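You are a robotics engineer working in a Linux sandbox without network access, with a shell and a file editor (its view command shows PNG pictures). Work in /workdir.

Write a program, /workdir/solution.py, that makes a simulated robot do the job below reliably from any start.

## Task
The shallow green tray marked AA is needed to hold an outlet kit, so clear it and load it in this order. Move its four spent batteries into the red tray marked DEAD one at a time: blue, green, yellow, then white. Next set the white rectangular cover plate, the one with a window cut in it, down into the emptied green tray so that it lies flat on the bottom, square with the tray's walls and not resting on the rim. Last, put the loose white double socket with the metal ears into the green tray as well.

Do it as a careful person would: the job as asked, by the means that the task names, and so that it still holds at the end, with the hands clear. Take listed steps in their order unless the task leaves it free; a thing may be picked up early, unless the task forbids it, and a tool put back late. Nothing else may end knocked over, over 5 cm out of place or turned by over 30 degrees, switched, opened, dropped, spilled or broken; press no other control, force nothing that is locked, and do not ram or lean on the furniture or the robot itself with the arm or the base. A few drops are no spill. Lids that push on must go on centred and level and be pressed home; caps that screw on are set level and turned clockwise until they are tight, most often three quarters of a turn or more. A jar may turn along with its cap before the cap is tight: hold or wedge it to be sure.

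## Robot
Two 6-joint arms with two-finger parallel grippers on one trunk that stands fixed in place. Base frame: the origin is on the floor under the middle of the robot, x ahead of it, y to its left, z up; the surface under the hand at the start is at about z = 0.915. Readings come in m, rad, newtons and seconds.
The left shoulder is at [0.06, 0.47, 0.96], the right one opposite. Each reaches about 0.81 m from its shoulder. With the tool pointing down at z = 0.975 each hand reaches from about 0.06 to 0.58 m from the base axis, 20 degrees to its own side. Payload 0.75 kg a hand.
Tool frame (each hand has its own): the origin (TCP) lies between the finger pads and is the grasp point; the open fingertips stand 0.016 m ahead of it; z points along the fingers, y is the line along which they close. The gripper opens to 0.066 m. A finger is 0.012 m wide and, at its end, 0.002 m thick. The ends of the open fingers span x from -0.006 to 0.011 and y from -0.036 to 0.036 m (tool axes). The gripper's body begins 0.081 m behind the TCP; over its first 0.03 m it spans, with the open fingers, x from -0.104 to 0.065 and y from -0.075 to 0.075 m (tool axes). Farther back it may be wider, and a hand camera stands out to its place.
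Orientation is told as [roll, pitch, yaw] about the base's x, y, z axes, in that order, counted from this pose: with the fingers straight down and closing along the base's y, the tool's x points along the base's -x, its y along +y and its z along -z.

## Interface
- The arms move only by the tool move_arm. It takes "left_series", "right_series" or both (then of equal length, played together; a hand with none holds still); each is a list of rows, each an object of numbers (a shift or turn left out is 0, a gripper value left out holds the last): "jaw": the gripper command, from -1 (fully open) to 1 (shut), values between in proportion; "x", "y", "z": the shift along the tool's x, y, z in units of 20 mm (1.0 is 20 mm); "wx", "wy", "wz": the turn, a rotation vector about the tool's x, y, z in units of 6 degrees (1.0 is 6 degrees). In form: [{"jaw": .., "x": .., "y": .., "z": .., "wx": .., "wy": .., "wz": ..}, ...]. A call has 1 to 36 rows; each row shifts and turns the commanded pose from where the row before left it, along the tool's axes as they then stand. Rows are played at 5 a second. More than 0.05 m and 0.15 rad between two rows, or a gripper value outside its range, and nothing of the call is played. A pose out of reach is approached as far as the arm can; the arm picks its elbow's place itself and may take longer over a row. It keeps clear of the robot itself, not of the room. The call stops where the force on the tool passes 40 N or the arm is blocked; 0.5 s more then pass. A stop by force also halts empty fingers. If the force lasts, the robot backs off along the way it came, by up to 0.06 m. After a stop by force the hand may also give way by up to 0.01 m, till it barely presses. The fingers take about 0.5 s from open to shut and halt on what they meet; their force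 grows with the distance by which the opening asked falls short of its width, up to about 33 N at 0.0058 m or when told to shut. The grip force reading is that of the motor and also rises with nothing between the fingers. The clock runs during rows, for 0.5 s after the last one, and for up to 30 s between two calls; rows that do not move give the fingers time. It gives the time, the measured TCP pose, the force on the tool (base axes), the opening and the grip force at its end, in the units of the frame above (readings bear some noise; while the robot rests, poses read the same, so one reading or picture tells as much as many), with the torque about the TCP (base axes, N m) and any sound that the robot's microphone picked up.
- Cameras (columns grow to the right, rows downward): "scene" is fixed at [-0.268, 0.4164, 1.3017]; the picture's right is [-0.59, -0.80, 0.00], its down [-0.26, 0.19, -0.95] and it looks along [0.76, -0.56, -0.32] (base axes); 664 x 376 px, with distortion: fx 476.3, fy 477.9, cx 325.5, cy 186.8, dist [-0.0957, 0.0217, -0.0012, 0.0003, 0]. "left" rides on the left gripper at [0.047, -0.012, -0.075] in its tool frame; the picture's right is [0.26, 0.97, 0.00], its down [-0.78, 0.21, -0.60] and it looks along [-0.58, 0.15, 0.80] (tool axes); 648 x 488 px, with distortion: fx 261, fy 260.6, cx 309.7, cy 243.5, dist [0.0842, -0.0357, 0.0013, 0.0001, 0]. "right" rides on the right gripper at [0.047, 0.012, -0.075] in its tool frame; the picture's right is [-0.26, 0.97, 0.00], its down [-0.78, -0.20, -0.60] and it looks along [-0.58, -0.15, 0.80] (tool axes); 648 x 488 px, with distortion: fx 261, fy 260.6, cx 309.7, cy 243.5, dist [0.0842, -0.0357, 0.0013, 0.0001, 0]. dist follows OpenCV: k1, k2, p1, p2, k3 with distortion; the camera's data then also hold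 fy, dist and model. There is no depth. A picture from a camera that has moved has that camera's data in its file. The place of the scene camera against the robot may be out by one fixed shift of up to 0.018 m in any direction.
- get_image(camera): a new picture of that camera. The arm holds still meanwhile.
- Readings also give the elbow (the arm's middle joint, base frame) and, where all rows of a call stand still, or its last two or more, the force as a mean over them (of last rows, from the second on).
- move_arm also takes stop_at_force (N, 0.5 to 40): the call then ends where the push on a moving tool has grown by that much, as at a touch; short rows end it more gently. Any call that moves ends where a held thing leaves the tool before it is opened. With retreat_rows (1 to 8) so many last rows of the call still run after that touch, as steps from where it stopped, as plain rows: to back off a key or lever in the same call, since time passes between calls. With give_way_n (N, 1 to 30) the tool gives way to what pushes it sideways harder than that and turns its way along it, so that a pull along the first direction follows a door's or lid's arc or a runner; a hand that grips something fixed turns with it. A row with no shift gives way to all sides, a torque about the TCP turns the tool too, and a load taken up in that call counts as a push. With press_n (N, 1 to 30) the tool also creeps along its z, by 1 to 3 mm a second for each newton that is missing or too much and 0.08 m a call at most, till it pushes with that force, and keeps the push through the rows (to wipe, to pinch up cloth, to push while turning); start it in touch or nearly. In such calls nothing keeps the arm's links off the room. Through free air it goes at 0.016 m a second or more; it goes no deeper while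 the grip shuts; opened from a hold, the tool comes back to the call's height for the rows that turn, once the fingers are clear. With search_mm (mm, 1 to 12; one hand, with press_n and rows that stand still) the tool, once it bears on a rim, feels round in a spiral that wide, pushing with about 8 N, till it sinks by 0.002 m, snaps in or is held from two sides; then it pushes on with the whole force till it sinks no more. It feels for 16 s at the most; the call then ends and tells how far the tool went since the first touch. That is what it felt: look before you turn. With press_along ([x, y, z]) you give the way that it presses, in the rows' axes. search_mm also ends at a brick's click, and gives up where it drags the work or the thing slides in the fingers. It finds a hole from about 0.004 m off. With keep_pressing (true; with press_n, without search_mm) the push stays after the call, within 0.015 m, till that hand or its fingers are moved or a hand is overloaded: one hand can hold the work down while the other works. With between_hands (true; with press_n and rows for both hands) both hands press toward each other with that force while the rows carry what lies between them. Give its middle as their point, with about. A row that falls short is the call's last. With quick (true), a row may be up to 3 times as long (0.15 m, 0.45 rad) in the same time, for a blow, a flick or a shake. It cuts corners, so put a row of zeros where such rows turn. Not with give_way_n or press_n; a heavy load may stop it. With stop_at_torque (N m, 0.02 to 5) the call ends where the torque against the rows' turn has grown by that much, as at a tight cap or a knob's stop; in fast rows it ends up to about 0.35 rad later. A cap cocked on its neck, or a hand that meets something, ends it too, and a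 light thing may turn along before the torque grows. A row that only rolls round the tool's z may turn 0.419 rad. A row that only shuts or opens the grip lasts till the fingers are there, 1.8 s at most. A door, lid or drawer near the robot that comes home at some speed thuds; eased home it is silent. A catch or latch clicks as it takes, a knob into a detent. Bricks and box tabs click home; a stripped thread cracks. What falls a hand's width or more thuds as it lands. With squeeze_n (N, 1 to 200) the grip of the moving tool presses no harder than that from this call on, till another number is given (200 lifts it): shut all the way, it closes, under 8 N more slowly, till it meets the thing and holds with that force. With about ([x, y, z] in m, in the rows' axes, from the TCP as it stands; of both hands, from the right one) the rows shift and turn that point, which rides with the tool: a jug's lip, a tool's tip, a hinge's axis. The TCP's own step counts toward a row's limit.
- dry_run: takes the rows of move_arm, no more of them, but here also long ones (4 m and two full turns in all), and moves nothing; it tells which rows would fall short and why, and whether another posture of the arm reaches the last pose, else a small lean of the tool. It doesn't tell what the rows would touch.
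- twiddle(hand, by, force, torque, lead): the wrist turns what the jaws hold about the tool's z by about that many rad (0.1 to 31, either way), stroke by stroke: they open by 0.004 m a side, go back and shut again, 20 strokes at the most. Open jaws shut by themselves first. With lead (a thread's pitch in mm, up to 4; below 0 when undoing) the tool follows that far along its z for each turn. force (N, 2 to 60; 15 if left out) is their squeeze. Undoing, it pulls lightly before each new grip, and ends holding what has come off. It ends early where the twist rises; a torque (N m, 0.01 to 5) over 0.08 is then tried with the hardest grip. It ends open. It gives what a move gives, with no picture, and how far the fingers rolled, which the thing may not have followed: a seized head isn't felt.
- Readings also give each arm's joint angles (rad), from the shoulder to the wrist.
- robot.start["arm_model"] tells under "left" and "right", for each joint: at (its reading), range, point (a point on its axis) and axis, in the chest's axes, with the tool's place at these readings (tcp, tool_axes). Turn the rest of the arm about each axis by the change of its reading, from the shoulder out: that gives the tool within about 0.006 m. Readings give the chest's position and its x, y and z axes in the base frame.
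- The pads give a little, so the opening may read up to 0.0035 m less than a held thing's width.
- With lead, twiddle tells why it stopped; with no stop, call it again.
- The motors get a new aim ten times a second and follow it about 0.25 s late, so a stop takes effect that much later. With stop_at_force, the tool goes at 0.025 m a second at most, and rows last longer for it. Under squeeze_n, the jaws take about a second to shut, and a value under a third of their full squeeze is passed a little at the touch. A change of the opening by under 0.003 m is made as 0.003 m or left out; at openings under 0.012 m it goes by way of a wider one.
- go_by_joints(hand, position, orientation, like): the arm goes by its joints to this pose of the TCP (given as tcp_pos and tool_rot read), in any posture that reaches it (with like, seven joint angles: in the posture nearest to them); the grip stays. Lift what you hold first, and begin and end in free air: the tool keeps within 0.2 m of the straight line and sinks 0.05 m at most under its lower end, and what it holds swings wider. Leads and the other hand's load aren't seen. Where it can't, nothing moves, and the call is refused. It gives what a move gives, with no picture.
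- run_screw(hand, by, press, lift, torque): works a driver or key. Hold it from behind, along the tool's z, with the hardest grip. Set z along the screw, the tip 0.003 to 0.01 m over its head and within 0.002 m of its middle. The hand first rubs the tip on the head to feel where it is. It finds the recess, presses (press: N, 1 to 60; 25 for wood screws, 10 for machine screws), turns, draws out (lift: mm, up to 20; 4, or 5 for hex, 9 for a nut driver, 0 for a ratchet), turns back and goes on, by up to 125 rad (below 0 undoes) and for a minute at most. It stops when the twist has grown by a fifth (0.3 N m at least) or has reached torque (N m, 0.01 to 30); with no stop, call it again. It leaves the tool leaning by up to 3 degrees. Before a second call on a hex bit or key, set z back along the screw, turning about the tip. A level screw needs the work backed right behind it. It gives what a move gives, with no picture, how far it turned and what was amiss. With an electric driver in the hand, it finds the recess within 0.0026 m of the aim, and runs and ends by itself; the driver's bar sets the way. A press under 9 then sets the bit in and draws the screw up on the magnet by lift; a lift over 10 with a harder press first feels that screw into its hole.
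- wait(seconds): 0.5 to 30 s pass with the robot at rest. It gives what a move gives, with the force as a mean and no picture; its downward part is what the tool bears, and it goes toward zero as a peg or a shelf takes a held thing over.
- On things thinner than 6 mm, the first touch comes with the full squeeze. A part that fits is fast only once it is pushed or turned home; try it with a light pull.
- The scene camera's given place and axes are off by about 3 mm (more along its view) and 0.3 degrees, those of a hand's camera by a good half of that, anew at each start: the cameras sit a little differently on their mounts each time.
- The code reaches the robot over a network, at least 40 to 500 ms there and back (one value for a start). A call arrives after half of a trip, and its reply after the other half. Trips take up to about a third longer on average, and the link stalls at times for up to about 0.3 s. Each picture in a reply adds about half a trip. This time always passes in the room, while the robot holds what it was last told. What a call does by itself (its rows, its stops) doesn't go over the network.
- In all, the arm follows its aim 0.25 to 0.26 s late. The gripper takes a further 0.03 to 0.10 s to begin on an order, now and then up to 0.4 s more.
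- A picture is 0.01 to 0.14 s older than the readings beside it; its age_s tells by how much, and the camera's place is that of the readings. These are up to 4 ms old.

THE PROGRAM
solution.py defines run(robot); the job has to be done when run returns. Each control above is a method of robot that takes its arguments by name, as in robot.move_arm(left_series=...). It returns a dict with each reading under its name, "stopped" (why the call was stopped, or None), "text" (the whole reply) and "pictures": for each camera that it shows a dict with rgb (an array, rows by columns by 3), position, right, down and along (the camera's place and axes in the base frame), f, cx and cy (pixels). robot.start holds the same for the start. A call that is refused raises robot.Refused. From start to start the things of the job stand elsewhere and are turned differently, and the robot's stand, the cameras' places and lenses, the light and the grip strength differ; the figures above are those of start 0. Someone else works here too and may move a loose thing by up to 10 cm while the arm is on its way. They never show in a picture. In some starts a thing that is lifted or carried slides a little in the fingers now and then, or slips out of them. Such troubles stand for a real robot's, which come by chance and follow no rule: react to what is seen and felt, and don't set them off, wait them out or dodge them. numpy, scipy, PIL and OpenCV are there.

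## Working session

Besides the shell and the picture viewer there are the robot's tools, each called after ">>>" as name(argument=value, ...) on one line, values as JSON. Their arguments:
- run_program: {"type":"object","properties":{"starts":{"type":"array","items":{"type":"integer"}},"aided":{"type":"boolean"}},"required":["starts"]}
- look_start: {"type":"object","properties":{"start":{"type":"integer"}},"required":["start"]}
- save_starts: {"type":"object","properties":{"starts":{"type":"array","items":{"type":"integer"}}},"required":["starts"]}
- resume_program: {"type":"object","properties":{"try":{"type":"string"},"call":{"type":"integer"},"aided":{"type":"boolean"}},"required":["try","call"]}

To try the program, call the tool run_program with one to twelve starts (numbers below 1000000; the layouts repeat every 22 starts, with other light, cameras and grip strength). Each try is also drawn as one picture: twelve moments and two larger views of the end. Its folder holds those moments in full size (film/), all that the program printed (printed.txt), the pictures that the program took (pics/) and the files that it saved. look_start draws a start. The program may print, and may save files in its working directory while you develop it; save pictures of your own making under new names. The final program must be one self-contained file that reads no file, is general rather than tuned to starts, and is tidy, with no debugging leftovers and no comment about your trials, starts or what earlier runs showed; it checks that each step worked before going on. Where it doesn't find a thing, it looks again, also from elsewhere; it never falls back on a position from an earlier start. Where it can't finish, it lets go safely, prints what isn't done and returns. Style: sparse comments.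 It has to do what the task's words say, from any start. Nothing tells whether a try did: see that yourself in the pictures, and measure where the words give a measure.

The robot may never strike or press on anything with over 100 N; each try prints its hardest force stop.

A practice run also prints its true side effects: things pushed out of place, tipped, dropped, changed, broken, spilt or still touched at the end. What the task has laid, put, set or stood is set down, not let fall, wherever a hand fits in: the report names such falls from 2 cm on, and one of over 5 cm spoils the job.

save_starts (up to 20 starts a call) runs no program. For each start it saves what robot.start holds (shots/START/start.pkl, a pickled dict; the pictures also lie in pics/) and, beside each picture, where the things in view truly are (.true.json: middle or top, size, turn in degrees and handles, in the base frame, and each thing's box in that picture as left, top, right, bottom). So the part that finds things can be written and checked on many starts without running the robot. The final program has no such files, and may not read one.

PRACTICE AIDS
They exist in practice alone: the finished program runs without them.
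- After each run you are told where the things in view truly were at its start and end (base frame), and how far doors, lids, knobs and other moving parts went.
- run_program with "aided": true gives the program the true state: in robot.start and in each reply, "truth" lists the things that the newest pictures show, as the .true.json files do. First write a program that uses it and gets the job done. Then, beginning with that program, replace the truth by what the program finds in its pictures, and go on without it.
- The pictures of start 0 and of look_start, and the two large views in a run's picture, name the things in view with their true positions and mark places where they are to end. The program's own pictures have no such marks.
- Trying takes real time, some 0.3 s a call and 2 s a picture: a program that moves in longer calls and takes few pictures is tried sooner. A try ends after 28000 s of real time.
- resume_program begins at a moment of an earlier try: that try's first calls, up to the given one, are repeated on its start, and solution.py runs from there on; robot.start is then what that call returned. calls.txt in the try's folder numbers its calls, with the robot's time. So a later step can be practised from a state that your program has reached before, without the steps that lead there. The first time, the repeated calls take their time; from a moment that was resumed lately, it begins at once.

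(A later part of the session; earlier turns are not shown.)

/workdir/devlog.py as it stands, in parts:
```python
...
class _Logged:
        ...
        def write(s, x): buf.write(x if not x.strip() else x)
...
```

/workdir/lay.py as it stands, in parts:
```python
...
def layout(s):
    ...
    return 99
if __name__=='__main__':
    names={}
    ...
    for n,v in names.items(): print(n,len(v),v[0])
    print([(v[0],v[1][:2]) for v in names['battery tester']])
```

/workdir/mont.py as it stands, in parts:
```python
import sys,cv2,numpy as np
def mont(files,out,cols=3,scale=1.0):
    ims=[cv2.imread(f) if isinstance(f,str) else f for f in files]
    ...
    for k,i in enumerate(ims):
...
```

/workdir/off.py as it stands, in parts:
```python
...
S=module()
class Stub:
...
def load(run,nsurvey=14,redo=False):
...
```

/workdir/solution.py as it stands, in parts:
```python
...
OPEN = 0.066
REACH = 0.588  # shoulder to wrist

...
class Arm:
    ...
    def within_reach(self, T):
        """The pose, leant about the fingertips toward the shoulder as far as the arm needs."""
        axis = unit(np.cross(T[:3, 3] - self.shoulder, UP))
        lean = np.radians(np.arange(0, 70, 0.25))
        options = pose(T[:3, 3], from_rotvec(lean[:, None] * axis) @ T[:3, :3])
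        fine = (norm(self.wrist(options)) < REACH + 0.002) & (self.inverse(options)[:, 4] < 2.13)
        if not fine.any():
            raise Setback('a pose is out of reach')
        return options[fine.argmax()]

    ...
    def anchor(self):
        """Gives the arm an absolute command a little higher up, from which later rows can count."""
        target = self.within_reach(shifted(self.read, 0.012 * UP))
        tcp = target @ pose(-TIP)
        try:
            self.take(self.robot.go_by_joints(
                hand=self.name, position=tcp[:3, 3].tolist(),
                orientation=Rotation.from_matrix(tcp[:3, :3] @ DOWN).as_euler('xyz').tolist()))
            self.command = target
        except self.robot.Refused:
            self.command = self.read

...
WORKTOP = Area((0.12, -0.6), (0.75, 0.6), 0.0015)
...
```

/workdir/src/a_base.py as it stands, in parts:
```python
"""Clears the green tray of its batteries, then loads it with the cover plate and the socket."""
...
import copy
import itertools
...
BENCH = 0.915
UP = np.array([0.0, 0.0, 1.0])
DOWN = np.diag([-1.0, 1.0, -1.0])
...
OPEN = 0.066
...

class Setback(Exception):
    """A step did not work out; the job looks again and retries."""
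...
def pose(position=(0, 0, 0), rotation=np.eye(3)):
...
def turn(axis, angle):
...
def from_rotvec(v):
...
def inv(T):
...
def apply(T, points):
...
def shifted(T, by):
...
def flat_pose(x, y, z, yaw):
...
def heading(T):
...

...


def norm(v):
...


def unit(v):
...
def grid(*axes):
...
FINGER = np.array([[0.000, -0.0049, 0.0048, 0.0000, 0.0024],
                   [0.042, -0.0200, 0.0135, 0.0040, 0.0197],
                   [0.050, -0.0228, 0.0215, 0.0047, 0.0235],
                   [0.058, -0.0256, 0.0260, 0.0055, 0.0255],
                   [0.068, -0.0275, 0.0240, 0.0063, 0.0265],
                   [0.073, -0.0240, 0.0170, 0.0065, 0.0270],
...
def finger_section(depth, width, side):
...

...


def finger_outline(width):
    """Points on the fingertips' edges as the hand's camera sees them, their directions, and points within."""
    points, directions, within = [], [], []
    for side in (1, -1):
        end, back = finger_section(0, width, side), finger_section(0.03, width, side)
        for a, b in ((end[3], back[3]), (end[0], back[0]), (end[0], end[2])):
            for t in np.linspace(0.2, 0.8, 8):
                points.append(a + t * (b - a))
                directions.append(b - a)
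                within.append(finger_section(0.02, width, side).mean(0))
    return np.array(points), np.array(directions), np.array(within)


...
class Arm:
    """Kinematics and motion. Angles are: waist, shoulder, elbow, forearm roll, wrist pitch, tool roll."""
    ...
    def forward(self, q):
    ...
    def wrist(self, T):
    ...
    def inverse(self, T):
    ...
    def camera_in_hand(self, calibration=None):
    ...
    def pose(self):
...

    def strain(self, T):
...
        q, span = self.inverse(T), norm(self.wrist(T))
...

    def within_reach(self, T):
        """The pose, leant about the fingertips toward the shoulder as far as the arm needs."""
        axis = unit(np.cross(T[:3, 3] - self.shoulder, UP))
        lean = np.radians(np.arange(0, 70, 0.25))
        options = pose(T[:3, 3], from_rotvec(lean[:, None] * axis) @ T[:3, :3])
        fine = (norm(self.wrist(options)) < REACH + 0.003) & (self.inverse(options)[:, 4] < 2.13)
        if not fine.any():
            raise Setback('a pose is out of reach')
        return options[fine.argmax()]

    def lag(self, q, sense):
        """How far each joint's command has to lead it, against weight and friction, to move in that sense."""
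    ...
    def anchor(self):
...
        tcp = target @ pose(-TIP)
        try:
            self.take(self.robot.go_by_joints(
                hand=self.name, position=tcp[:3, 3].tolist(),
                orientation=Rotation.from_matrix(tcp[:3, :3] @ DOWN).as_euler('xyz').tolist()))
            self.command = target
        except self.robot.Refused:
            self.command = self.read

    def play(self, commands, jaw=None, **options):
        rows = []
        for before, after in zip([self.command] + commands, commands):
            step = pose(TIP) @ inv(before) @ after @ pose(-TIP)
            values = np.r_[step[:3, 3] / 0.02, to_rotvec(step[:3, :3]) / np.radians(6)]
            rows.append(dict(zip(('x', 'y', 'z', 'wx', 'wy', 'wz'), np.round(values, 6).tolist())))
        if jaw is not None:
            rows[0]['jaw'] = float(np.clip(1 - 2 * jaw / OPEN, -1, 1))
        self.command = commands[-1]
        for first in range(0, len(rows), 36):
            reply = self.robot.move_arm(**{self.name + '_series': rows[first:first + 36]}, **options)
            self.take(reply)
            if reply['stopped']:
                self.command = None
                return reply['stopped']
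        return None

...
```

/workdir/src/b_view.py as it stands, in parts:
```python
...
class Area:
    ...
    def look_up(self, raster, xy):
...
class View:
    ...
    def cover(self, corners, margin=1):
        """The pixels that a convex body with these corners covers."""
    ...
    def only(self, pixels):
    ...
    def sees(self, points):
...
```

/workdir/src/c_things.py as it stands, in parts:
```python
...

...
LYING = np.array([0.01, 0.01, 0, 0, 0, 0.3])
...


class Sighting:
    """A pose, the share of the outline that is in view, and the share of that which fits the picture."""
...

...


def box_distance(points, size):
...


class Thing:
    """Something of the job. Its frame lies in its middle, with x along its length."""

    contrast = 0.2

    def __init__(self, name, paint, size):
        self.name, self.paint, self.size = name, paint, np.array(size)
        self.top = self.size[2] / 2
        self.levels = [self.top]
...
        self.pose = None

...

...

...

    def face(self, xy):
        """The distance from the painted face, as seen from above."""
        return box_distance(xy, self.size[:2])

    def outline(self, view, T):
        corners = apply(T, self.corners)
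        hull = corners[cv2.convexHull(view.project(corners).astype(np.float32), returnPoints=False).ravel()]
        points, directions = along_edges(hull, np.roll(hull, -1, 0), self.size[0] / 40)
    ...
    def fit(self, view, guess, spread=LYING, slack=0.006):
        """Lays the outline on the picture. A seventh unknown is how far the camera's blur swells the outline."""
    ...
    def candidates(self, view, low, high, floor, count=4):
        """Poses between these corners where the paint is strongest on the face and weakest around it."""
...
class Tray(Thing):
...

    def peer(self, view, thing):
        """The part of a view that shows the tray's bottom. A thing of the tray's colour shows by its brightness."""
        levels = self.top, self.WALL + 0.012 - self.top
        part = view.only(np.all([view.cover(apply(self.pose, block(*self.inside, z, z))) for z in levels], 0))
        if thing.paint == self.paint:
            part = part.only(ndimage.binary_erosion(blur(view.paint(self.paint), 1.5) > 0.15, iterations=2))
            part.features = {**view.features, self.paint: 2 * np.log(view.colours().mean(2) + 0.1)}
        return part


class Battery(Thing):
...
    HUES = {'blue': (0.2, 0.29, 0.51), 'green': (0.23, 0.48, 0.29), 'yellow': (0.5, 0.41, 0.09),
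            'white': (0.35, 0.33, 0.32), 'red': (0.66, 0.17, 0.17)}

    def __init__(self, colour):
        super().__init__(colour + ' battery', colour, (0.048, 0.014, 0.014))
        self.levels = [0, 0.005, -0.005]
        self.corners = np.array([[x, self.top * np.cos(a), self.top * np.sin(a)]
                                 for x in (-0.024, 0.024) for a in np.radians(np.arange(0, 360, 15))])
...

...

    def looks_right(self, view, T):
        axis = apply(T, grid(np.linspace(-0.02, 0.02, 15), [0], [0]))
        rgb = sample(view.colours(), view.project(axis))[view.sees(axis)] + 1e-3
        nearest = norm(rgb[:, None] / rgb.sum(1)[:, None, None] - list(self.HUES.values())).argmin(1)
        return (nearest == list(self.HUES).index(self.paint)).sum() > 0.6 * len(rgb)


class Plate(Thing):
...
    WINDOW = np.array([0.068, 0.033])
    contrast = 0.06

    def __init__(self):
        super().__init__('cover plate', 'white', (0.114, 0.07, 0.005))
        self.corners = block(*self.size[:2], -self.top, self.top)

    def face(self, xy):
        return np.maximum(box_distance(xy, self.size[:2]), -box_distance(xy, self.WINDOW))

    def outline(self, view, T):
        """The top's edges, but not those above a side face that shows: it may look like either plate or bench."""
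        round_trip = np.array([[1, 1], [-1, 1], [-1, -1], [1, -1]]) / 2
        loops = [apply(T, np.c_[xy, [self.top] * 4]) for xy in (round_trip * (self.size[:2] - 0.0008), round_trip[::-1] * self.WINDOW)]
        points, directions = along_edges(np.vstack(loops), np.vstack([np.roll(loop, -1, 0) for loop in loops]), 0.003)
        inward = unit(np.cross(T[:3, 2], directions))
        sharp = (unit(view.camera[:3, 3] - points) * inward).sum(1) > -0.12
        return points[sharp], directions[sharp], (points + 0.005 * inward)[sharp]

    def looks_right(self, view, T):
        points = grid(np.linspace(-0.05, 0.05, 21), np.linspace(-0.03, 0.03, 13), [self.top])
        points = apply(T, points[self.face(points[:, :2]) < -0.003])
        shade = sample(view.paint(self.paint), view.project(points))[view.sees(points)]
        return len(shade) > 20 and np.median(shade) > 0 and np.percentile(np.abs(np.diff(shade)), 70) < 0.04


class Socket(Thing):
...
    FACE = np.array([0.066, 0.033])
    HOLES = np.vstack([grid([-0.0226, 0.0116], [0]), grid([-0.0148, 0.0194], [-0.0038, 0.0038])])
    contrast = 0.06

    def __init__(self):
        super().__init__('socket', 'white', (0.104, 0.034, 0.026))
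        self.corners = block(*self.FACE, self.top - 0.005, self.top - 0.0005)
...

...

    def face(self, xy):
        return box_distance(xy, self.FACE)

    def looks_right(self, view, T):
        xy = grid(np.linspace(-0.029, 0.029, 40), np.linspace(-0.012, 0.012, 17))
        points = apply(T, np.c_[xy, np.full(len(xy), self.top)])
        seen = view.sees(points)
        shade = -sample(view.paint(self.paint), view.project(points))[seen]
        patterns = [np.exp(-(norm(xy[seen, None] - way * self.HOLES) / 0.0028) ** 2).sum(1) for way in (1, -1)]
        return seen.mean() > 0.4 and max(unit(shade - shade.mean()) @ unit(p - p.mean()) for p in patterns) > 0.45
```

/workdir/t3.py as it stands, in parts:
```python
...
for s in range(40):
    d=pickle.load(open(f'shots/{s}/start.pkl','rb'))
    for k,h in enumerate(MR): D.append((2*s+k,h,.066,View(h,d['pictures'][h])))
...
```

View /workdir/v/a.png

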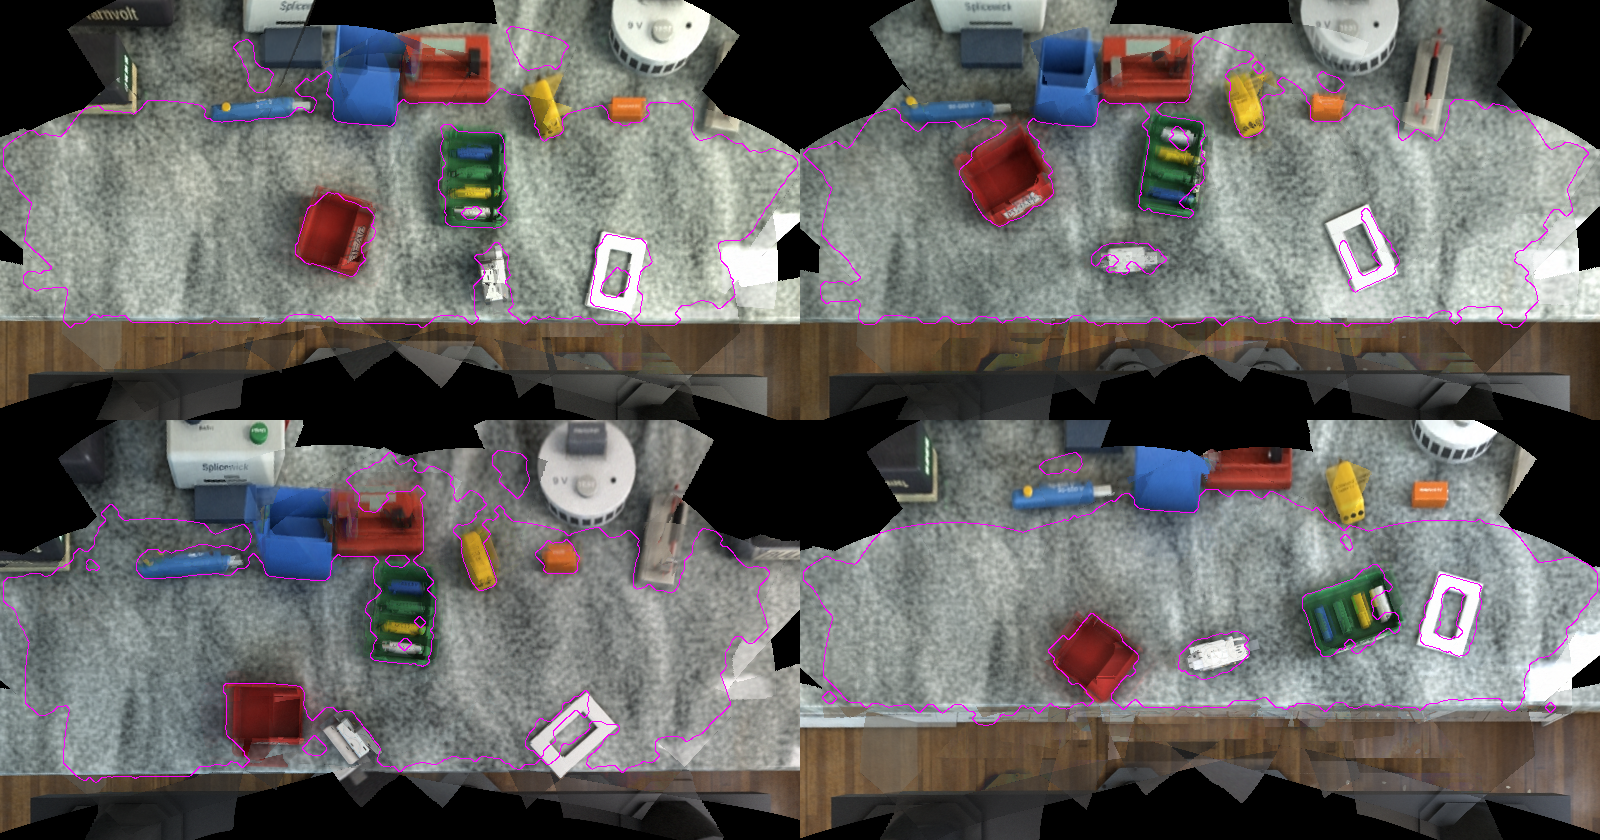

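```bash
cd /workdir && python3 - <<'E'
s=open('src/a_base.py').read()
s=s.replace("REACH = 0.588  # shoulder to wrist","REACH = 0.578  # shoulder to wrist\nIMPOSSIBLE = 40  # a cost")
a=s.index('    def strain('); b=s.index('    def within_reach')
s=s[:a]+'''    def strain(self, T):
        """A cost for awkward postures."""
        q, span = self.inverse(T), norm(self.wrist(T))
        excess = np.maximum([5 * (span - REACH), 5 * (0.25 - span), 0.35 - q[..., 4], q[..., 4] - 2.08,
                             np.abs(q[..., 3]) - 1.4, np.abs(q[..., 5]) - 2.5], 0).sum(0)
        stretch = np.clip(1 + (span - REACH) / 0.025, 0, 1)
        return 0.15 * q[..., 5] ** 2 + 0.4 * stretch ** 2 + IMPOSSIBLE * (np.minimum(excess / 0.02, 1) + 4 * excess)

'''+s[b:]
s=s.replace("(norm(self.wrist(options)) < REACH + 0.002)","(norm(self.wrist(options)) < REACH + 0.003)")
s=s.replace('''        """Gives the arm an absolute command a little higher up, from which later rows can count."""
        target = self.within_reach(shifted(self.read, 0.012 * UP))''','''        """Gives the arm an absolute command that holds it where it is, from which later rows can count."""
        target = self.forward(self.q + self.lag(self.q, np.zeros(6)))''')
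s=s.replace('''            if reply['stopped']:
                self.command = self.read''','''            if reply['stopped']:
                self.command = None''')
s=s.replace('''def finger_outline(''','''def hand_points(width):
    """Points all over the fingers and the underside of the gripper's body, for each of the openings."""
    depths = np.r_[0:0.02:0.003, 0.02:0.04:0.004, FINGER[1:, 0]]
    fingers = np.array([finger_section(depth, 1e-6, side) for depth in depths for side in (1, -1)])
    fingers = np.vstack([*fingers, *(fingers[:12, :2] + fingers[:12, 2:]) / 2])
    body = grid(np.linspace(-0.11, 0.065, 6), np.linspace(-0.078, 0.078, 6), [-0.088])
    parting = np.vstack([np.sign(fingers) * [0, 0.5, 0], 0 * body])
    return np.vstack([fingers, body]) + np.asarray(width)[..., None, None] * parting


def finger_outline(''')
s=s.replace('''def norm(v):
    return np.linalg.norm(v, axis=-1)''','''def slant(T):
    return np.arccos(np.minimum(np.abs(T[..., 2, 2]), 1))


def norm(v):
    return np.sqrt(np.einsum('...i,...i', v, v))''')
open('src/a_base.py','w').write(s)

s=open('src/c_things.py').read()
s=s.replace('''LYING = np.array([0.01, 0.01, 0, 0, 0, 0.3])  # how far a fit may shift and turn a thing
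''','''# How far a fit may shift and turn a thing.
LYING = np.array([0.01, 0.01, 0, 0, 0, 0.3])
UNMOVED = np.array([0.001, 0.001, 0, 0, 0, 0.02])
PROPPED = np.array([0.01, 0.01, 0.006, 0.15, 0.15, 0.2])
HELD = np.array([0.002, 0.002, 0.001, 0.03, 0.03, 0.05])
''')
s=s.replace('''def box_distance(points, size):
    out = np.abs(points) - np.asarray(size) / 2
    return norm(np.maximum(out, 0)) + np.minimum(out.max(-1), 0)
''','''def corner_distance(a, b):
    return np.hypot(np.maximum(a, 0), np.maximum(b, 0)) + np.minimum(np.maximum(a, b), 0)


def box_distance(points, size):
    return corner_distance(np.abs(points[..., 0]) - size[0] / 2, np.abs(points[..., 1]) - size[1] / 2)
''')
s=s.replace('''    contrast = 0.2

    def __init__(self, name, paint, size):
        self.name, self.paint, self.size = name, paint, np.array(size)
        self.top = self.size[2] / 2
        self.levels = [self.top]
        self.pose = None
''','''    contrast = 0.2

    def __init__(self, name, paint, size):
        self.name, self.paint, self.size = name, paint, np.array(size)
        self.top = self.size[2] / 2
        self.levels = [self.top]
        box = grid(np.linspace(-1, 1, 9), np.linspace(-1, 1, 5), [-1, 1])
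        self.surface = box[np.abs(box[:, :2]).max(1) == 1] * self.size / 2
        self.pose = None

    def distance(self, local):
        return corner_distance(self.footprint(local), np.abs(local[..., 2]) - self.top)

    def footprint(self, xy):
        return self.face(xy)

    def grasp(self, choice):
        """For choices in [-1, 1]: the hand's pose in the thing's frame, the width held, the opening and a cost."""
        kind, flip, pitch, roll, gap, along = choice.T
        offset, yaw, width, most_roll, most_shift, tip_height = np.array(self.HOLDS)[(kind > 0).astype(int)].T
        R = (turn('z', yaw) @ turn('x', roll * most_roll) @ turn('y', pitch * 0.8)
             @ turn('z', np.pi * (flip > 0)) @ DOWN)
        lowest = FINGER[0, 2] * np.abs(R[:, 2, 0]) + (width / 2 + FINGER[0, 4]) * np.abs(R[:, 2, 1])
        depth = (tip_height + lowest - self.top) / R[:, 2, 2]
        position = np.stack([along * most_shift, offset, 0 * offset], 1) + depth[:, None] * R[:, :, 2]
        return pose(position, R), width, width + 0.011 + 0.007 * gap, 2.5 * roll ** 2 + 1.5 * pitch ** 4 + along ** 2
''')
s=s.replace('''    def peer(self''','''    def footprint(self, xy):
        return np.abs(box_distance(xy, self.size[:2] - self.WALL)) - self.WALL / 2

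    def peer(self''')
s=s.replace('''class Battery(Thing):
''','''class Battery(Thing):
    # Ways to hold it: y of the place, yaw, width, greatest roll, greatest shift along x, height of the fingertips.
    HOLDS = [(0, 0, 0.014, 0.5, 0.012, 0.0008), (0, np.pi / 2, 0.048, 0.1, 0, 0.002)]
    TILTS = (0.9, 0.5)  # how far it may be tilted about its x and y when it is set down
''')
s=s.replace('''np.radians(np.arange(0, 360, 15))])
''','''np.radians(np.arange(0, 360, 15))])
        self.surface = np.vstack([self.corners[::3] * [share, 1, 1] for share in (1, 0.6, 0.2)])

    def distance(self, local):
        return corner_distance(np.abs(local[..., 0]) - self.size[0] / 2, norm(local[..., 1:]) - self.top)
''')
s=s.replace('''    WINDOW = np.array([0.068, 0.033])
''','''    HOLDS = [(side * 0.0257, 0, 0.0185, 0.1, 0.018, 0) for side in (1, -1)]  # by a bar beside the window
    TILTS = (0.28, 0.14)
    WINDOW = np.array([0.068, 0.033])
''')
s=s.replace('''    FACE = np.array([0.066, 0.033])
''','''    HOLDS = [(0, 0, 0.034, 0.22, 0.012, 0.007)] * 2
    TILTS = (0.25, 0.2)
    FACE = np.array([0.066, 0.033])
''')
s=s.replace('''self.top - 0.005, self.top - 0.0005)
''','''self.top - 0.005, self.top - 0.0005)
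        self.surface[np.abs(self.surface[:, 0]) > 0.04] *= [1, 0.5, 0.5]

    def footprint(self, xy):
        return np.minimum(box_distance(xy, self.FACE + 0.003), box_distance(xy, self.size * [1, 0.5, 1]))
''')
open('src/c_things.py','w').write(s)
E
cat > src/d_scene.py <<'E'


# ---------------------------------------------------------------- what lies where

class Scene:
    CLUTTER_HEIGHT = 0.075

    def __init__(self):
        self.green = Tray('green tray', 'green', (0.13, 0.09, 0.022))
        self.red = Tray('red tray', 'red', (0.10, 0.09, 0.04))
        self.trays = [self.green, self.red]
        self.batteries = [Battery(colour) for colour in ('blue', 'green', 'yellow', 'white')]
        self.plate, self.socket = Plate(), Socket()
        self.things = self.trays + [self.plate, self.socket] + self.batteries
        self.steps = {**{battery: self.red for battery in self.batteries}, self.plate: self.green, self.socket: self.green}
        self.free = np.zeros(WORKTOP.shape, bool)
        self.room = self.to_clutter = None

    def add_free(self, cells):
        """Bench that is bare or bears only things of the job. Whatever else lies beyond its near edge is clutter."""
        self.free |= cells
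        clutter = ndimage.binary_opening(np.maximum.accumulate(self.free, 0) & ~self.free, iterations=5)
        self.room, self.to_clutter = (cv2.distanceTransform(mask.astype(np.uint8), cv2.DIST_L2, 5) * WORKTOP.cell
                                      for mask in (self.free, ~clutter))

    def tray_under(self, T):
        for tray in self.trays:
            if T is not None and tray.pose is not None and box_distance((inv(tray.pose) @ T)[:2, 3], tray.inside) < 0:
                return tray
        return None

    def floor(self, thing, tray):
        if tray is None:
            return BENCH
        on_plate = thing is not self.plate and self.tray_under(self.plate.pose) is tray
        return BENCH + tray.WALL + on_plate * self.plate.size[2]

    def put(self, thing, T):
        if thing.pose is not None and T[:3, 0] @ thing.pose[:3, 0] < 0:
            T = T @ pose(rotation=turn('z', np.pi))
        for other in self.steps:
            if self.tray_under(other.pose) is thing:
                other.pose = T @ inv(thing.pose) @ other.pose
        if thing.pose is None or norm((T - thing.pose)[:2, 3]) > 0.005:
            self.add_free(box_distance(apply(inv(T), WORKTOP.points(T[2, 3])), thing.size) < 0.01)
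        thing.pose = T

    def lies_in(self, thing, tray):
        if thing.pose is None:
            return False
        points = apply(inv(tray.pose) @ thing.pose, thing.surface)
        raised = thing.pose[2, 3] - thing.top - self.floor(thing, tray)
        if thing is self.plate and (slant(thing.pose) > 0.08 or raised > 0.005):
            return False
        return box_distance(points, tray.inside).max() < (0.012 if thing in self.batteries else 0.003)

    def gaps(self, points, but=None):
        """For sets of points: the least distance to each thing, and (under None) to the clutter."""
        gaps = {None: corner_distance(WORKTOP.look_up(self.to_clutter, points[..., :2]) - 0.003,
                                      points[..., 2] - BENCH - self.CLUTTER_HEIGHT).min(-1)}
        low = points[..., 2] < BENCH + 0.08
        sets, points = np.nonzero(low)[0], points[low]
        for thing in self.things:
            if thing is not but and thing.pose is not None:
                near = norm(points - thing.pose[:3, 3]) < norm(thing.size) / 2 + 0.03
                gaps[thing] = np.full(len(low), 0.03)
                np.minimum.at(gaps[thing], sets[near], thing.distance(apply(inv(thing.pose), points[near])))
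        return gaps

    def part_for(self, thing, tray, view):
        if thing not in self.batteries:
            return view
        if tray is not None:
            return tray.peer(view, thing)
        return view.only(~np.any([view.cover(apply(t.pose, t.corners), 3) for t in self.trays], 0))

    def follow(self, thing, view):
        """Refines a thing's pose from close by, where much of it may be hidden. False if it is no longer there."""
        sighting = thing.fit(self.part_for(thing, self.tray_under(thing.pose), view), thing.pose, UNMOVED, 0.004)
        print('#follow', thing.name, round(sighting.seen, 2), round(sighting.fit, 2), ((sighting.pose - thing.pose)[:3, 3] * 1000).round(1))
        if sighting.seen > 0.25 and sighting.fit > 0.6:
            self.put(thing, sighting.pose)
        return sighting.seen < 0.15 or sighting.fit > 0.45

    def sightings(self, thing, tray, view, reach):
        """The thing in that tray, or with None on the bench: first where it was, then wherever it seems to be."""
        part, floor = self.part_for(thing, tray, view), self.floor(thing, tray)
        middle = thing.pose if tray is None else tray.pose
        low, high = WORKTOP.low, WORKTOP.high
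        if middle is not None:
            reach = reach if tray is None else 0.1
            low, high = np.maximum(middle[:2, 3] - reach, low), np.minimum(middle[:2, 3] + reach, high)
        found = []
        if thing.pose is not None and (thing in self.trays or self.tray_under(thing.pose) is tray):
            found.append(thing.fit(part, flat_pose(*thing.pose[:2, 3], floor + thing.top, heading(thing.pose)), slack=0.004))
            if found[0].score > 0.65:
                return found
        found += [thing.fit(part, guess, slack=thing.size[0] / 14) for guess in thing.candidates(part, low, high, floor)]
        if thing in (self.plate, self.socket) and all(sighting.score < 0.65 for sighting in found):
            found += [self.propped(thing, part, sighting.pose) for sighting in found]
        return [s for s in found if thing in self.trays or self.tray_under(s.pose) is tray]

    def propped(self, thing, view, T):
        """The best fit of a thing that has one side up on something."""
        guesses = [shifted(T, 0.009 * UP) @ pose(rotation=turn(axis, angle))
                   for axis, angle in (('x', 0.25), ('x', -0.25), ('y', 0.17), ('y', -0.17))]
        best = max((thing.fit(view, guess, PROPPED, 0.008) for guess in guesses), key=lambda sighting: sighting.score)
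        return Sighting(best.pose, best.seen, best.fit - 0.1)

    def find(self, thing, view, places=None, reach=0.2):
        """Looks for a thing in a view, and notes where it is. Returns the sighting, if any."""
        places = [None] if thing in self.trays else places or [None] + self.trays
        found = []
        for tray in places:
            # Against the tray that it belongs in, a battery's colour or the socket's holes are proof enough.
            least = 0.25 if tray and thing is not self.plate and tray is self.steps[thing] else 0.62
            found += [s for s in self.sightings(thing, tray, view, reach) if s.seen > 0.5 and s.fit > least]
        best = max(found, key=lambda sighting: sighting.score, default=None)
        print('#find', thing.name, best and (round(best.seen, 2), round(best.fit, 2), best.pose[:3, 3].round(4), round(np.degrees(heading(best.pose)), 1), round(np.degrees(slant(best.pose)), 1)))
        if best:
            self.put(thing, best.pose)
        return best
E
cat > src/e_plan.py <<'E'


# ---------------------------------------------------------------- planning

GRASP_CHOICES, SPOT_CHOICES = 6, 7


def best_choice(cost, count, start=None):
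    """Minimises a cost over so many numbers in [-1, 1], by sampling ever closer round the best so far."""
    rng = np.random.default_rng(0)
    choices = rng.uniform(-1, 1, (900, count)) * np.where(rng.random((900, count)) < 0.4, 0.2, 1)
    if start is not None:
        choices[0] = start
    costs = cost(choices)
    for scale, kept in zip(np.geomspace(0.6, 0.03, 22), np.geomspace(40, 4, 22).astype(int)):
        best = np.argsort(costs)[:kept]
        trials = np.repeat(choices[best], 160 // kept, 0)
        trials = np.clip(trials + scale * rng.standard_normal(trials.shape) * (rng.random(trials.shape) < 0.35), -1, 1)
        choices, costs = np.vstack([choices[best], trials]), np.r_[costs[best], cost(trials)]
    return costs.min(), choices[costs.argmin()][None]


def nearness(gap, scale=0.0016):
    return np.exp(-np.maximum(gap, 0) / scale) - np.minimum(gap, 0) / scale


def crowding(scene, points, but=None):
    return sum((8 if thing in scene.trays else 5) * nearness(gap) for thing, gap in scene.gaps(points, but).items())


def posture(arm, hands):
    return arm.strain(hands) + (slant(hands) / 0.55) ** 2 + (slant(hands) / 0.8) ** 8


def pick_cost(scene, arm, thing, lying, choice):
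    grip, _, opening, cost = thing.grasp(choice)
    local = apply(grip, hand_points(opening))
    return (cost + posture(arm, lying @ grip) + crowding(scene, apply(lying, local), thing)
            + 8 * nearness(thing.distance(local).min(1)))


def spot(scene, thing, goal, choice):
    """For choices in [-1, 1]: poses to let a thing go at, and their costs. The goal is a tray or a pose on the bench."""
    x, y, yaw, half_turn, about_x, about_y, height = choice.T
    tray = goal if isinstance(goal, Tray) else None
    if tray is None:
        frame, leeway, cost = goal, (0.01, 0.01, 0.2), x ** 2 + y ** 2 + yaw ** 2
    elif thing in scene.batteries:  # toward the walls, which leaves room for the next
        frame, leeway = tray.pose, (0.03, 0.03, 1.7)
        cost = 1.5 - 1.5 * np.abs(y * np.cos(1.7 * yaw) - x * np.sin(1.7 * yaw)) + 0.7 * np.sin(3.4 * yaw) ** 2
    elif thing is scene.plate:
        frame, leeway, cost = tray.pose, (0, 0.005, 0), 0
    else:  # askew, so that it bridges the plate's window
        frame, leeway, cost = tray.pose, (0.005, 0.008, 0.5), x ** 2 + y ** 2 + 3 * (np.abs(yaw) - 0.4) ** 2
    R = turn('z', yaw * leeway[2] + np.pi * (half_turn > 0))
    R = R @ turn('y', about_y * thing.TILTS[1]) @ turn('x', about_x * thing.TILTS[0])
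    fall = -(R[:, 2] @ thing.surface.T).min(1) - thing.top + 0.012 * np.maximum(height, 0)
    T = frame @ pose(np.stack([x * leeway[0], y * leeway[1], 0 * x], 1), R)
    T[:, 2, 3] = scene.floor(thing, tray) + thing.top + fall
    return T, cost + fall / (0.005 if tray else 0.002) + (fall / 0.012) ** 6


def place_cost(scene, arm, thing, grip, width, goal, choice):
    T, cost = spot(scene, thing, goal, choice)
    points = np.concatenate([apply(T @ grip, hand_points(width + 0.003)), apply(T, thing.surface)], 1)
    under = scene.plate if thing is scene.socket and goal is scene.green else None
    gaps = scene.gaps(points, thing)
    return cost + posture(arm, T @ grip) + sum(
        (2 if other in scene.batteries else 8) * nearness(gap) for other, gap in gaps.items() if other is None or other is not under)


Plan = collections.namedtuple('Plan', 'cost arm grasp goal spot')


def plan_carry(scene, arm, thing, goal):
    def cost(choices):
        grasp, where = choices[:, :GRASP_CHOICES], choices[:, GRASP_CHOICES:]
        grasp[:, 0] = kind
        grip, width = thing.grasp(grasp)[:2]
        return pick_cost(scene, arm, thing, thing.pose, grasp) + place_cost(scene, arm, thing, grip, width, goal, where)

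    plans = []
    for kind in (-1, 1):
        total, choice = best_choice(cost, GRASP_CHOICES + SPOT_CHOICES)
        plans.append(Plan(total, arm, choice[:, :GRASP_CHOICES], goal, choice[:, GRASP_CHOICES:]))
    return min(plans, key=lambda plan: plan.cost)


def plan_relay(scene, first, second, thing, tray):
    """The first arm lays the thing on bare bench, where the second can take it as it needs to."""
    def stop(choices):
        x, y, yaw = choices[:, -3:].T
        return flat_pose(0.38 + 0.14 * x, 0.25 * y, BENCH + thing.top, 1.7 * yaw)

    def cost(choices):
        grasp, where, lying = choices[:, :GRASP_CHOICES], choices[:, GRASP_CHOICES:-3], stop(choices)
        grip, width = thing.grasp(grasp)[:2]
        points = apply(lying, thing.surface)
        room = WORKTOP.look_up(scene.room, points[..., :2]).min(1)
        gap = np.min(list(scene.gaps(points, thing).values()), 0)
        stretch = np.maximum(norm((lying[:, :3, 3] - first.shoulder)[:, :2]) - 0.52, 0)
        return (pick_cost(scene, second, thing, lying, grasp) + place_cost(scene, second, thing, grip, width, tray, where)
                + IMPOSSIBLE * (nearness(room, 0.01) + nearness(gap, 0.005)) + (stretch / 0.06) ** 2)

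    onward, choice = best_choice(cost, GRASP_CHOICES + SPOT_CHOICES + 3)
    plan = plan_carry(scene, first, thing, stop(choice)[0])
    return plan._replace(cost=plan.cost + onward + 3)


def plan_step(scene, arms, thing, tray):
    def reaching(T):
        return [arm for arm in arms if norm(T[:3, 3] - arm.shoulder) < REACH + 0.17]

    plans = [plan_carry(scene, arm, thing, tray) for arm in reaching(thing.pose) if arm in reaching(tray.pose)]
    if all(plan.cost > 9 for plan in plans):
        plans += [plan_relay(scene, first, second, thing, tray)
                  for first in reaching(thing.pose) for second in reaching(tray.pose)]
    plans = [plan for plan in plans if plan.cost < 1.5 * IMPOSSIBLE]
    if not plans:
        raise Setback(f'no hand can take the {thing.name} to the {tray.name}')
    return min(plans, key=lambda plan: plan.cost)


def plan_view(scene, view, thing, held=None, grip=None):
    """A pose for the hand from which all of a thing shows, from near and above. The view tells what the hand hides."""
    arm, here = view.arm, view.arm.pose
    marks = grid(np.linspace(-1, 1, 7), np.linspace(-1, 1, 7), [1]) * (thing.size / 2 + [0.015, 0.015, 0])
    marks = apply(thing.pose, marks)
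    body = hand_points(view.width)[::3]
    if held:
        body = np.vstack([body, apply(inv(grip), held.surface)])

    def hands(choices):
        position = [*thing.pose[:2, 3], BENCH + 0.13] + choices[:, :3] * [0.25, 0.25, 0.09]
        return pose(position, from_rotvec(choices[:, 3:] * [0.9, 0.9, 0]) @ turn('z', 2 * choices[:, 5]) @ here[:3, :3])

    def cost(choices):
        H = hands(choices)
        hidden = 1 - view.sees(apply(view.hand @ inv(H), marks)).mean(1)
        sight = (H @ arm.camera_in_hand() - thing.pose)[:, :3, 3]
        points = apply(H, body)
        height = points[..., 2].min(1) - BENCH
        gap = np.minimum(np.min(list(scene.gaps(points, held).values()), 0), height - (0.025 if held else 0.055))
        return (12 * hidden + 10 * norm(sight) + 8 * (1 - unit(sight)[:, 2]) + arm.strain(H) + 20 * nearness(gap - 0.01)
                + (30 * height if held else 0) + (2 if held else 0.3) * norm(choices[:, 3:]) ** 2)

    total, choice = best_choice(cost, 6)
    return total, hands(choice)[0]
E
sed -i 's/^import copy/import collections\nimport copy/' src/a_base.py
cat > t13.py <<'E'
from off import *
from lay import layout
import time,io,contextlib
np.set_printoptions(precision=2,suppress=True,linewidth=200)
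def scene_for(s):
    L=layout(s); sc=S.Scene()
    r=Stub(); r.start=pickle.load(open(f'shots/{s}/start.pkl','rb')); arms=[S.Arm(r,'left'),S.Arm(r,'right')]
    P=S.WORKTOP.points(0)
    bt=[t for t in L['other'] if t['name']=='battery tester']; x0=bt[0]['centre'][0] if bt else .6
    free=(P[...,0]>x0-.36)&(P[...,0]<x0-.04)&(np.abs(P[...,1])<.5)
    for t in L['other']:
        if 'size' in t and 'centre' in t and len(t['size'])==3:
            free&=S.box_distance(S.apply(S.inv(S.flat_pose(*t['centre'],np.radians(t['yaw']))),P),t['size'])>0
    sc.add_free(free)
    f=lambda t,a=0:S.flat_pose(*t['centre'],np.radians(t['yaw']+a))
    sc.put(sc.green,f(L['green'])); sc.put(sc.red,f(L['red']))
    for th,n in ((sc.plate,'plate'),(sc.socket,'outlet')):
        T=f(L[n],90); T[2,3]=S.BENCH+th.top; sc.put(th,T)
    for k,b in enumerate(sc.batteries): sc.put(b,sc.green.pose@S.flat_pose(-.042+.028*k,0,0,np.pi/2))
    return sc,arms
if __name__=='__main__':
  for s in map(int,sys.argv[1:]):
    sc,arms=scene_for(s)
    for th,tray in sc.steps.items():
        for k in range(3):
            t=time.time(); p=S.plan_step(sc,arms,th,tray)
            grip,w,o,_=th.grasp(p.grasp); T,_=S.spot(sc,th,p.goal,p.spot)
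            g1=min(g[0] for g in sc.gaps(S.apply(th.pose@grip,S.hand_points(o))).values())
            G=sc.gaps(np.concatenate([S.apply(T@grip,S.hand_points(w+.003)),S.apply(T,th.surface)],1),th)
            g2=G[tray][0]; g3=min(G[b][0] for b in sc.batteries if b in G)
            loc=S.inv(tray.pose)@T[0]
            print(s,th.name[:6],p.arm.name[0],'tray ' if p.goal is tray else 'RELAY','c%.1f'%p.cost,'w%.0f+%.0f'%(w[0]*1e3,(o-w)[0]*1e3),'lean %.0f/%.0f'%(np.degrees(S.slant(th.pose@grip[0])),np.degrees(S.slant((T@grip)[0]))),'gaps %.1f %.1f %.0f'%(g1*1e3,g2*1e3,g3*1e3),'at',(loc[:2,3]*1e3).round(),round(np.degrees(S.heading(loc))),'fall %.0f'%((T[0,2,3]-th.top-sc.floor(th,tray if p.goal is tray else None))*1e3),'%.0fs'%(time.time()-t))
            sc.put(th,S.flat_pose(*T[0,:2,3],sc.floor(th,tray if p.goal is tray else None)+th.top,S.heading(T[0])))
            if p.goal is tray: break
E
export OMP_NUM_THREADS=1; python3 t13.py 0 5 > v/1.txt & python3 t13.py 8 21 > v/2.txt; wait; cat v/1.txt v/2.txt
```

```text
0 blue b l tray  c4.8 w14+5 lean 16/13 gaps 2.9 8.2 30 at [-18.   1.] 85 fall 0 1s
0 green  l tray  c1.9 w14+10 lean 15/19 gaps 4.6 8.0 11 at [21.  3.] 95 fall -0 1s
0 yellow l tray  c4.7 w14+11 lean 18/1 gaps 4.6 7.4 2 at [ 2. -9.] 89 fall 6 1s
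0 white  l tray  c8.5 w14+8 lean 23/11 gaps 4.0 10.1 1 at [13. -7.] 92 fall 12 1s
0 cover  r tray  c6.3 w18+18 lean 34/36 gaps 8.9 3.9 30 at [ 0. -2.] 0 fall 7 2s
0 socket l tray  c1.6 w34+18 lean 9/15 gaps 7.8 8.3 30 at [0. 1.] -13 fall 3 2s
5 blue b l tray  c3.2 w48+7 lean 14/1 gaps 3.5 4.5 30 at [ 0. 20.] 0 fall 0 1s
5 green  l tray  c2.2 w14+9 lean 6/17 gaps 4.0 7.4 10 at [  3. -18.] 2 fall -0 1s
5 yellow l tray  c3.9 w48+8 lean 1/2 gaps 3.8 4.2 4 at [1. 2.] 0 fall 1 1s
5 white  l tray  c5.9 w48+8 lean 4/2 gaps 3.3 3.7 -0 at [-0. 20.] 0 fall 0 1s
5 cover  r RELAY c6.9 w18+17 lean 3/3 gaps 8.3 30.0 30 at [-145.   69.] -92 fall 0 7s
5 cover  l tray  c2.8 w18+18 lean 9/13 gaps 8.8 3.3 30 at [0. 3.] 180 fall 5 2s
5 socket l tray  c0.3 w34+18 lean 4/4 gaps 8.0 8.3 30 at [-0.  0.] 12 fall 0 1s
8 blue b l tray  c3.0 w48+7 lean 14/1 gaps 3.5 4.3 30 at [ -1. -25.] 180 fall 0 1s
8 green  l tray  c2.4 w14+11 lean 15/19 gaps 5.1 7.3 15 at [-7. 19.] -176 fall -0 1s
8 yellow l tray  c4.2 w14+12 lean 19/7 gaps 5.0 9.8 3 at [12. -3.] -174 fall 2 1s
8 white  l tray  c8.3 w14+10 lean 25/5 gaps 4.3 7.6 2 at [ 14. -14.] -180 fall 11 1s
8 cover  r RELAY c7.9 w18+18 lean 1/1 gaps 8.8 30.0 30 at [ -75. -114.] -27 fall 0 4s
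8 cover  l tray  c3.9 w18+18 lean 23/24 gaps 8.9 3.3 30 at [ 0. -3.] 0 fall 6 2s
8 socket l tray  c1.3 w34+18 lean 19/19 gaps 7.9 8.4 30 at [0. 0.] 167 fall 0 2s
21 blue b r tray  c6.9 w48+9 lean 2/40 gaps 3.3 2.7 30 at [ -9. -24.] -90 fall 0 1s
21 green  r RELAY c4.7 w14+10 lean 5/1 gaps 4.5 30.0 30 at [-172.  -47.] 44 fall -0 4s
21 green  l tray  c0.8 w14+16 lean 6/18 gaps 8.5 6.8 7 at [24.  3.] 92 fall -0 2s
21 yellow r tray  c8.2 w14+10 lean 24/43 gaps 4.5 3.2 3 at [-11.  19.] -7 fall 6 1s
21 white  r RELAY c9.7 w48+8 lean 0/1 gaps 3.7 30.0 30 at [-178.  -56.] -136 fall 0 4s
21 white  l tray  c4.7 w14+18 lean 17/15 gaps 9.3 8.4 2 at [11. -8.] 82 fall 9 2s
21 cover  r tray  c2.4 w18+17 lean 1/9 gaps 8.3 3.3 30 at [ 0. -3.] 0 fall 5 1s
21 socket r tray  c0.7 w34+18 lean 8/8 gaps 7.9 8.4 30 at [ 0. -0.] -12 fall 0 1s
```

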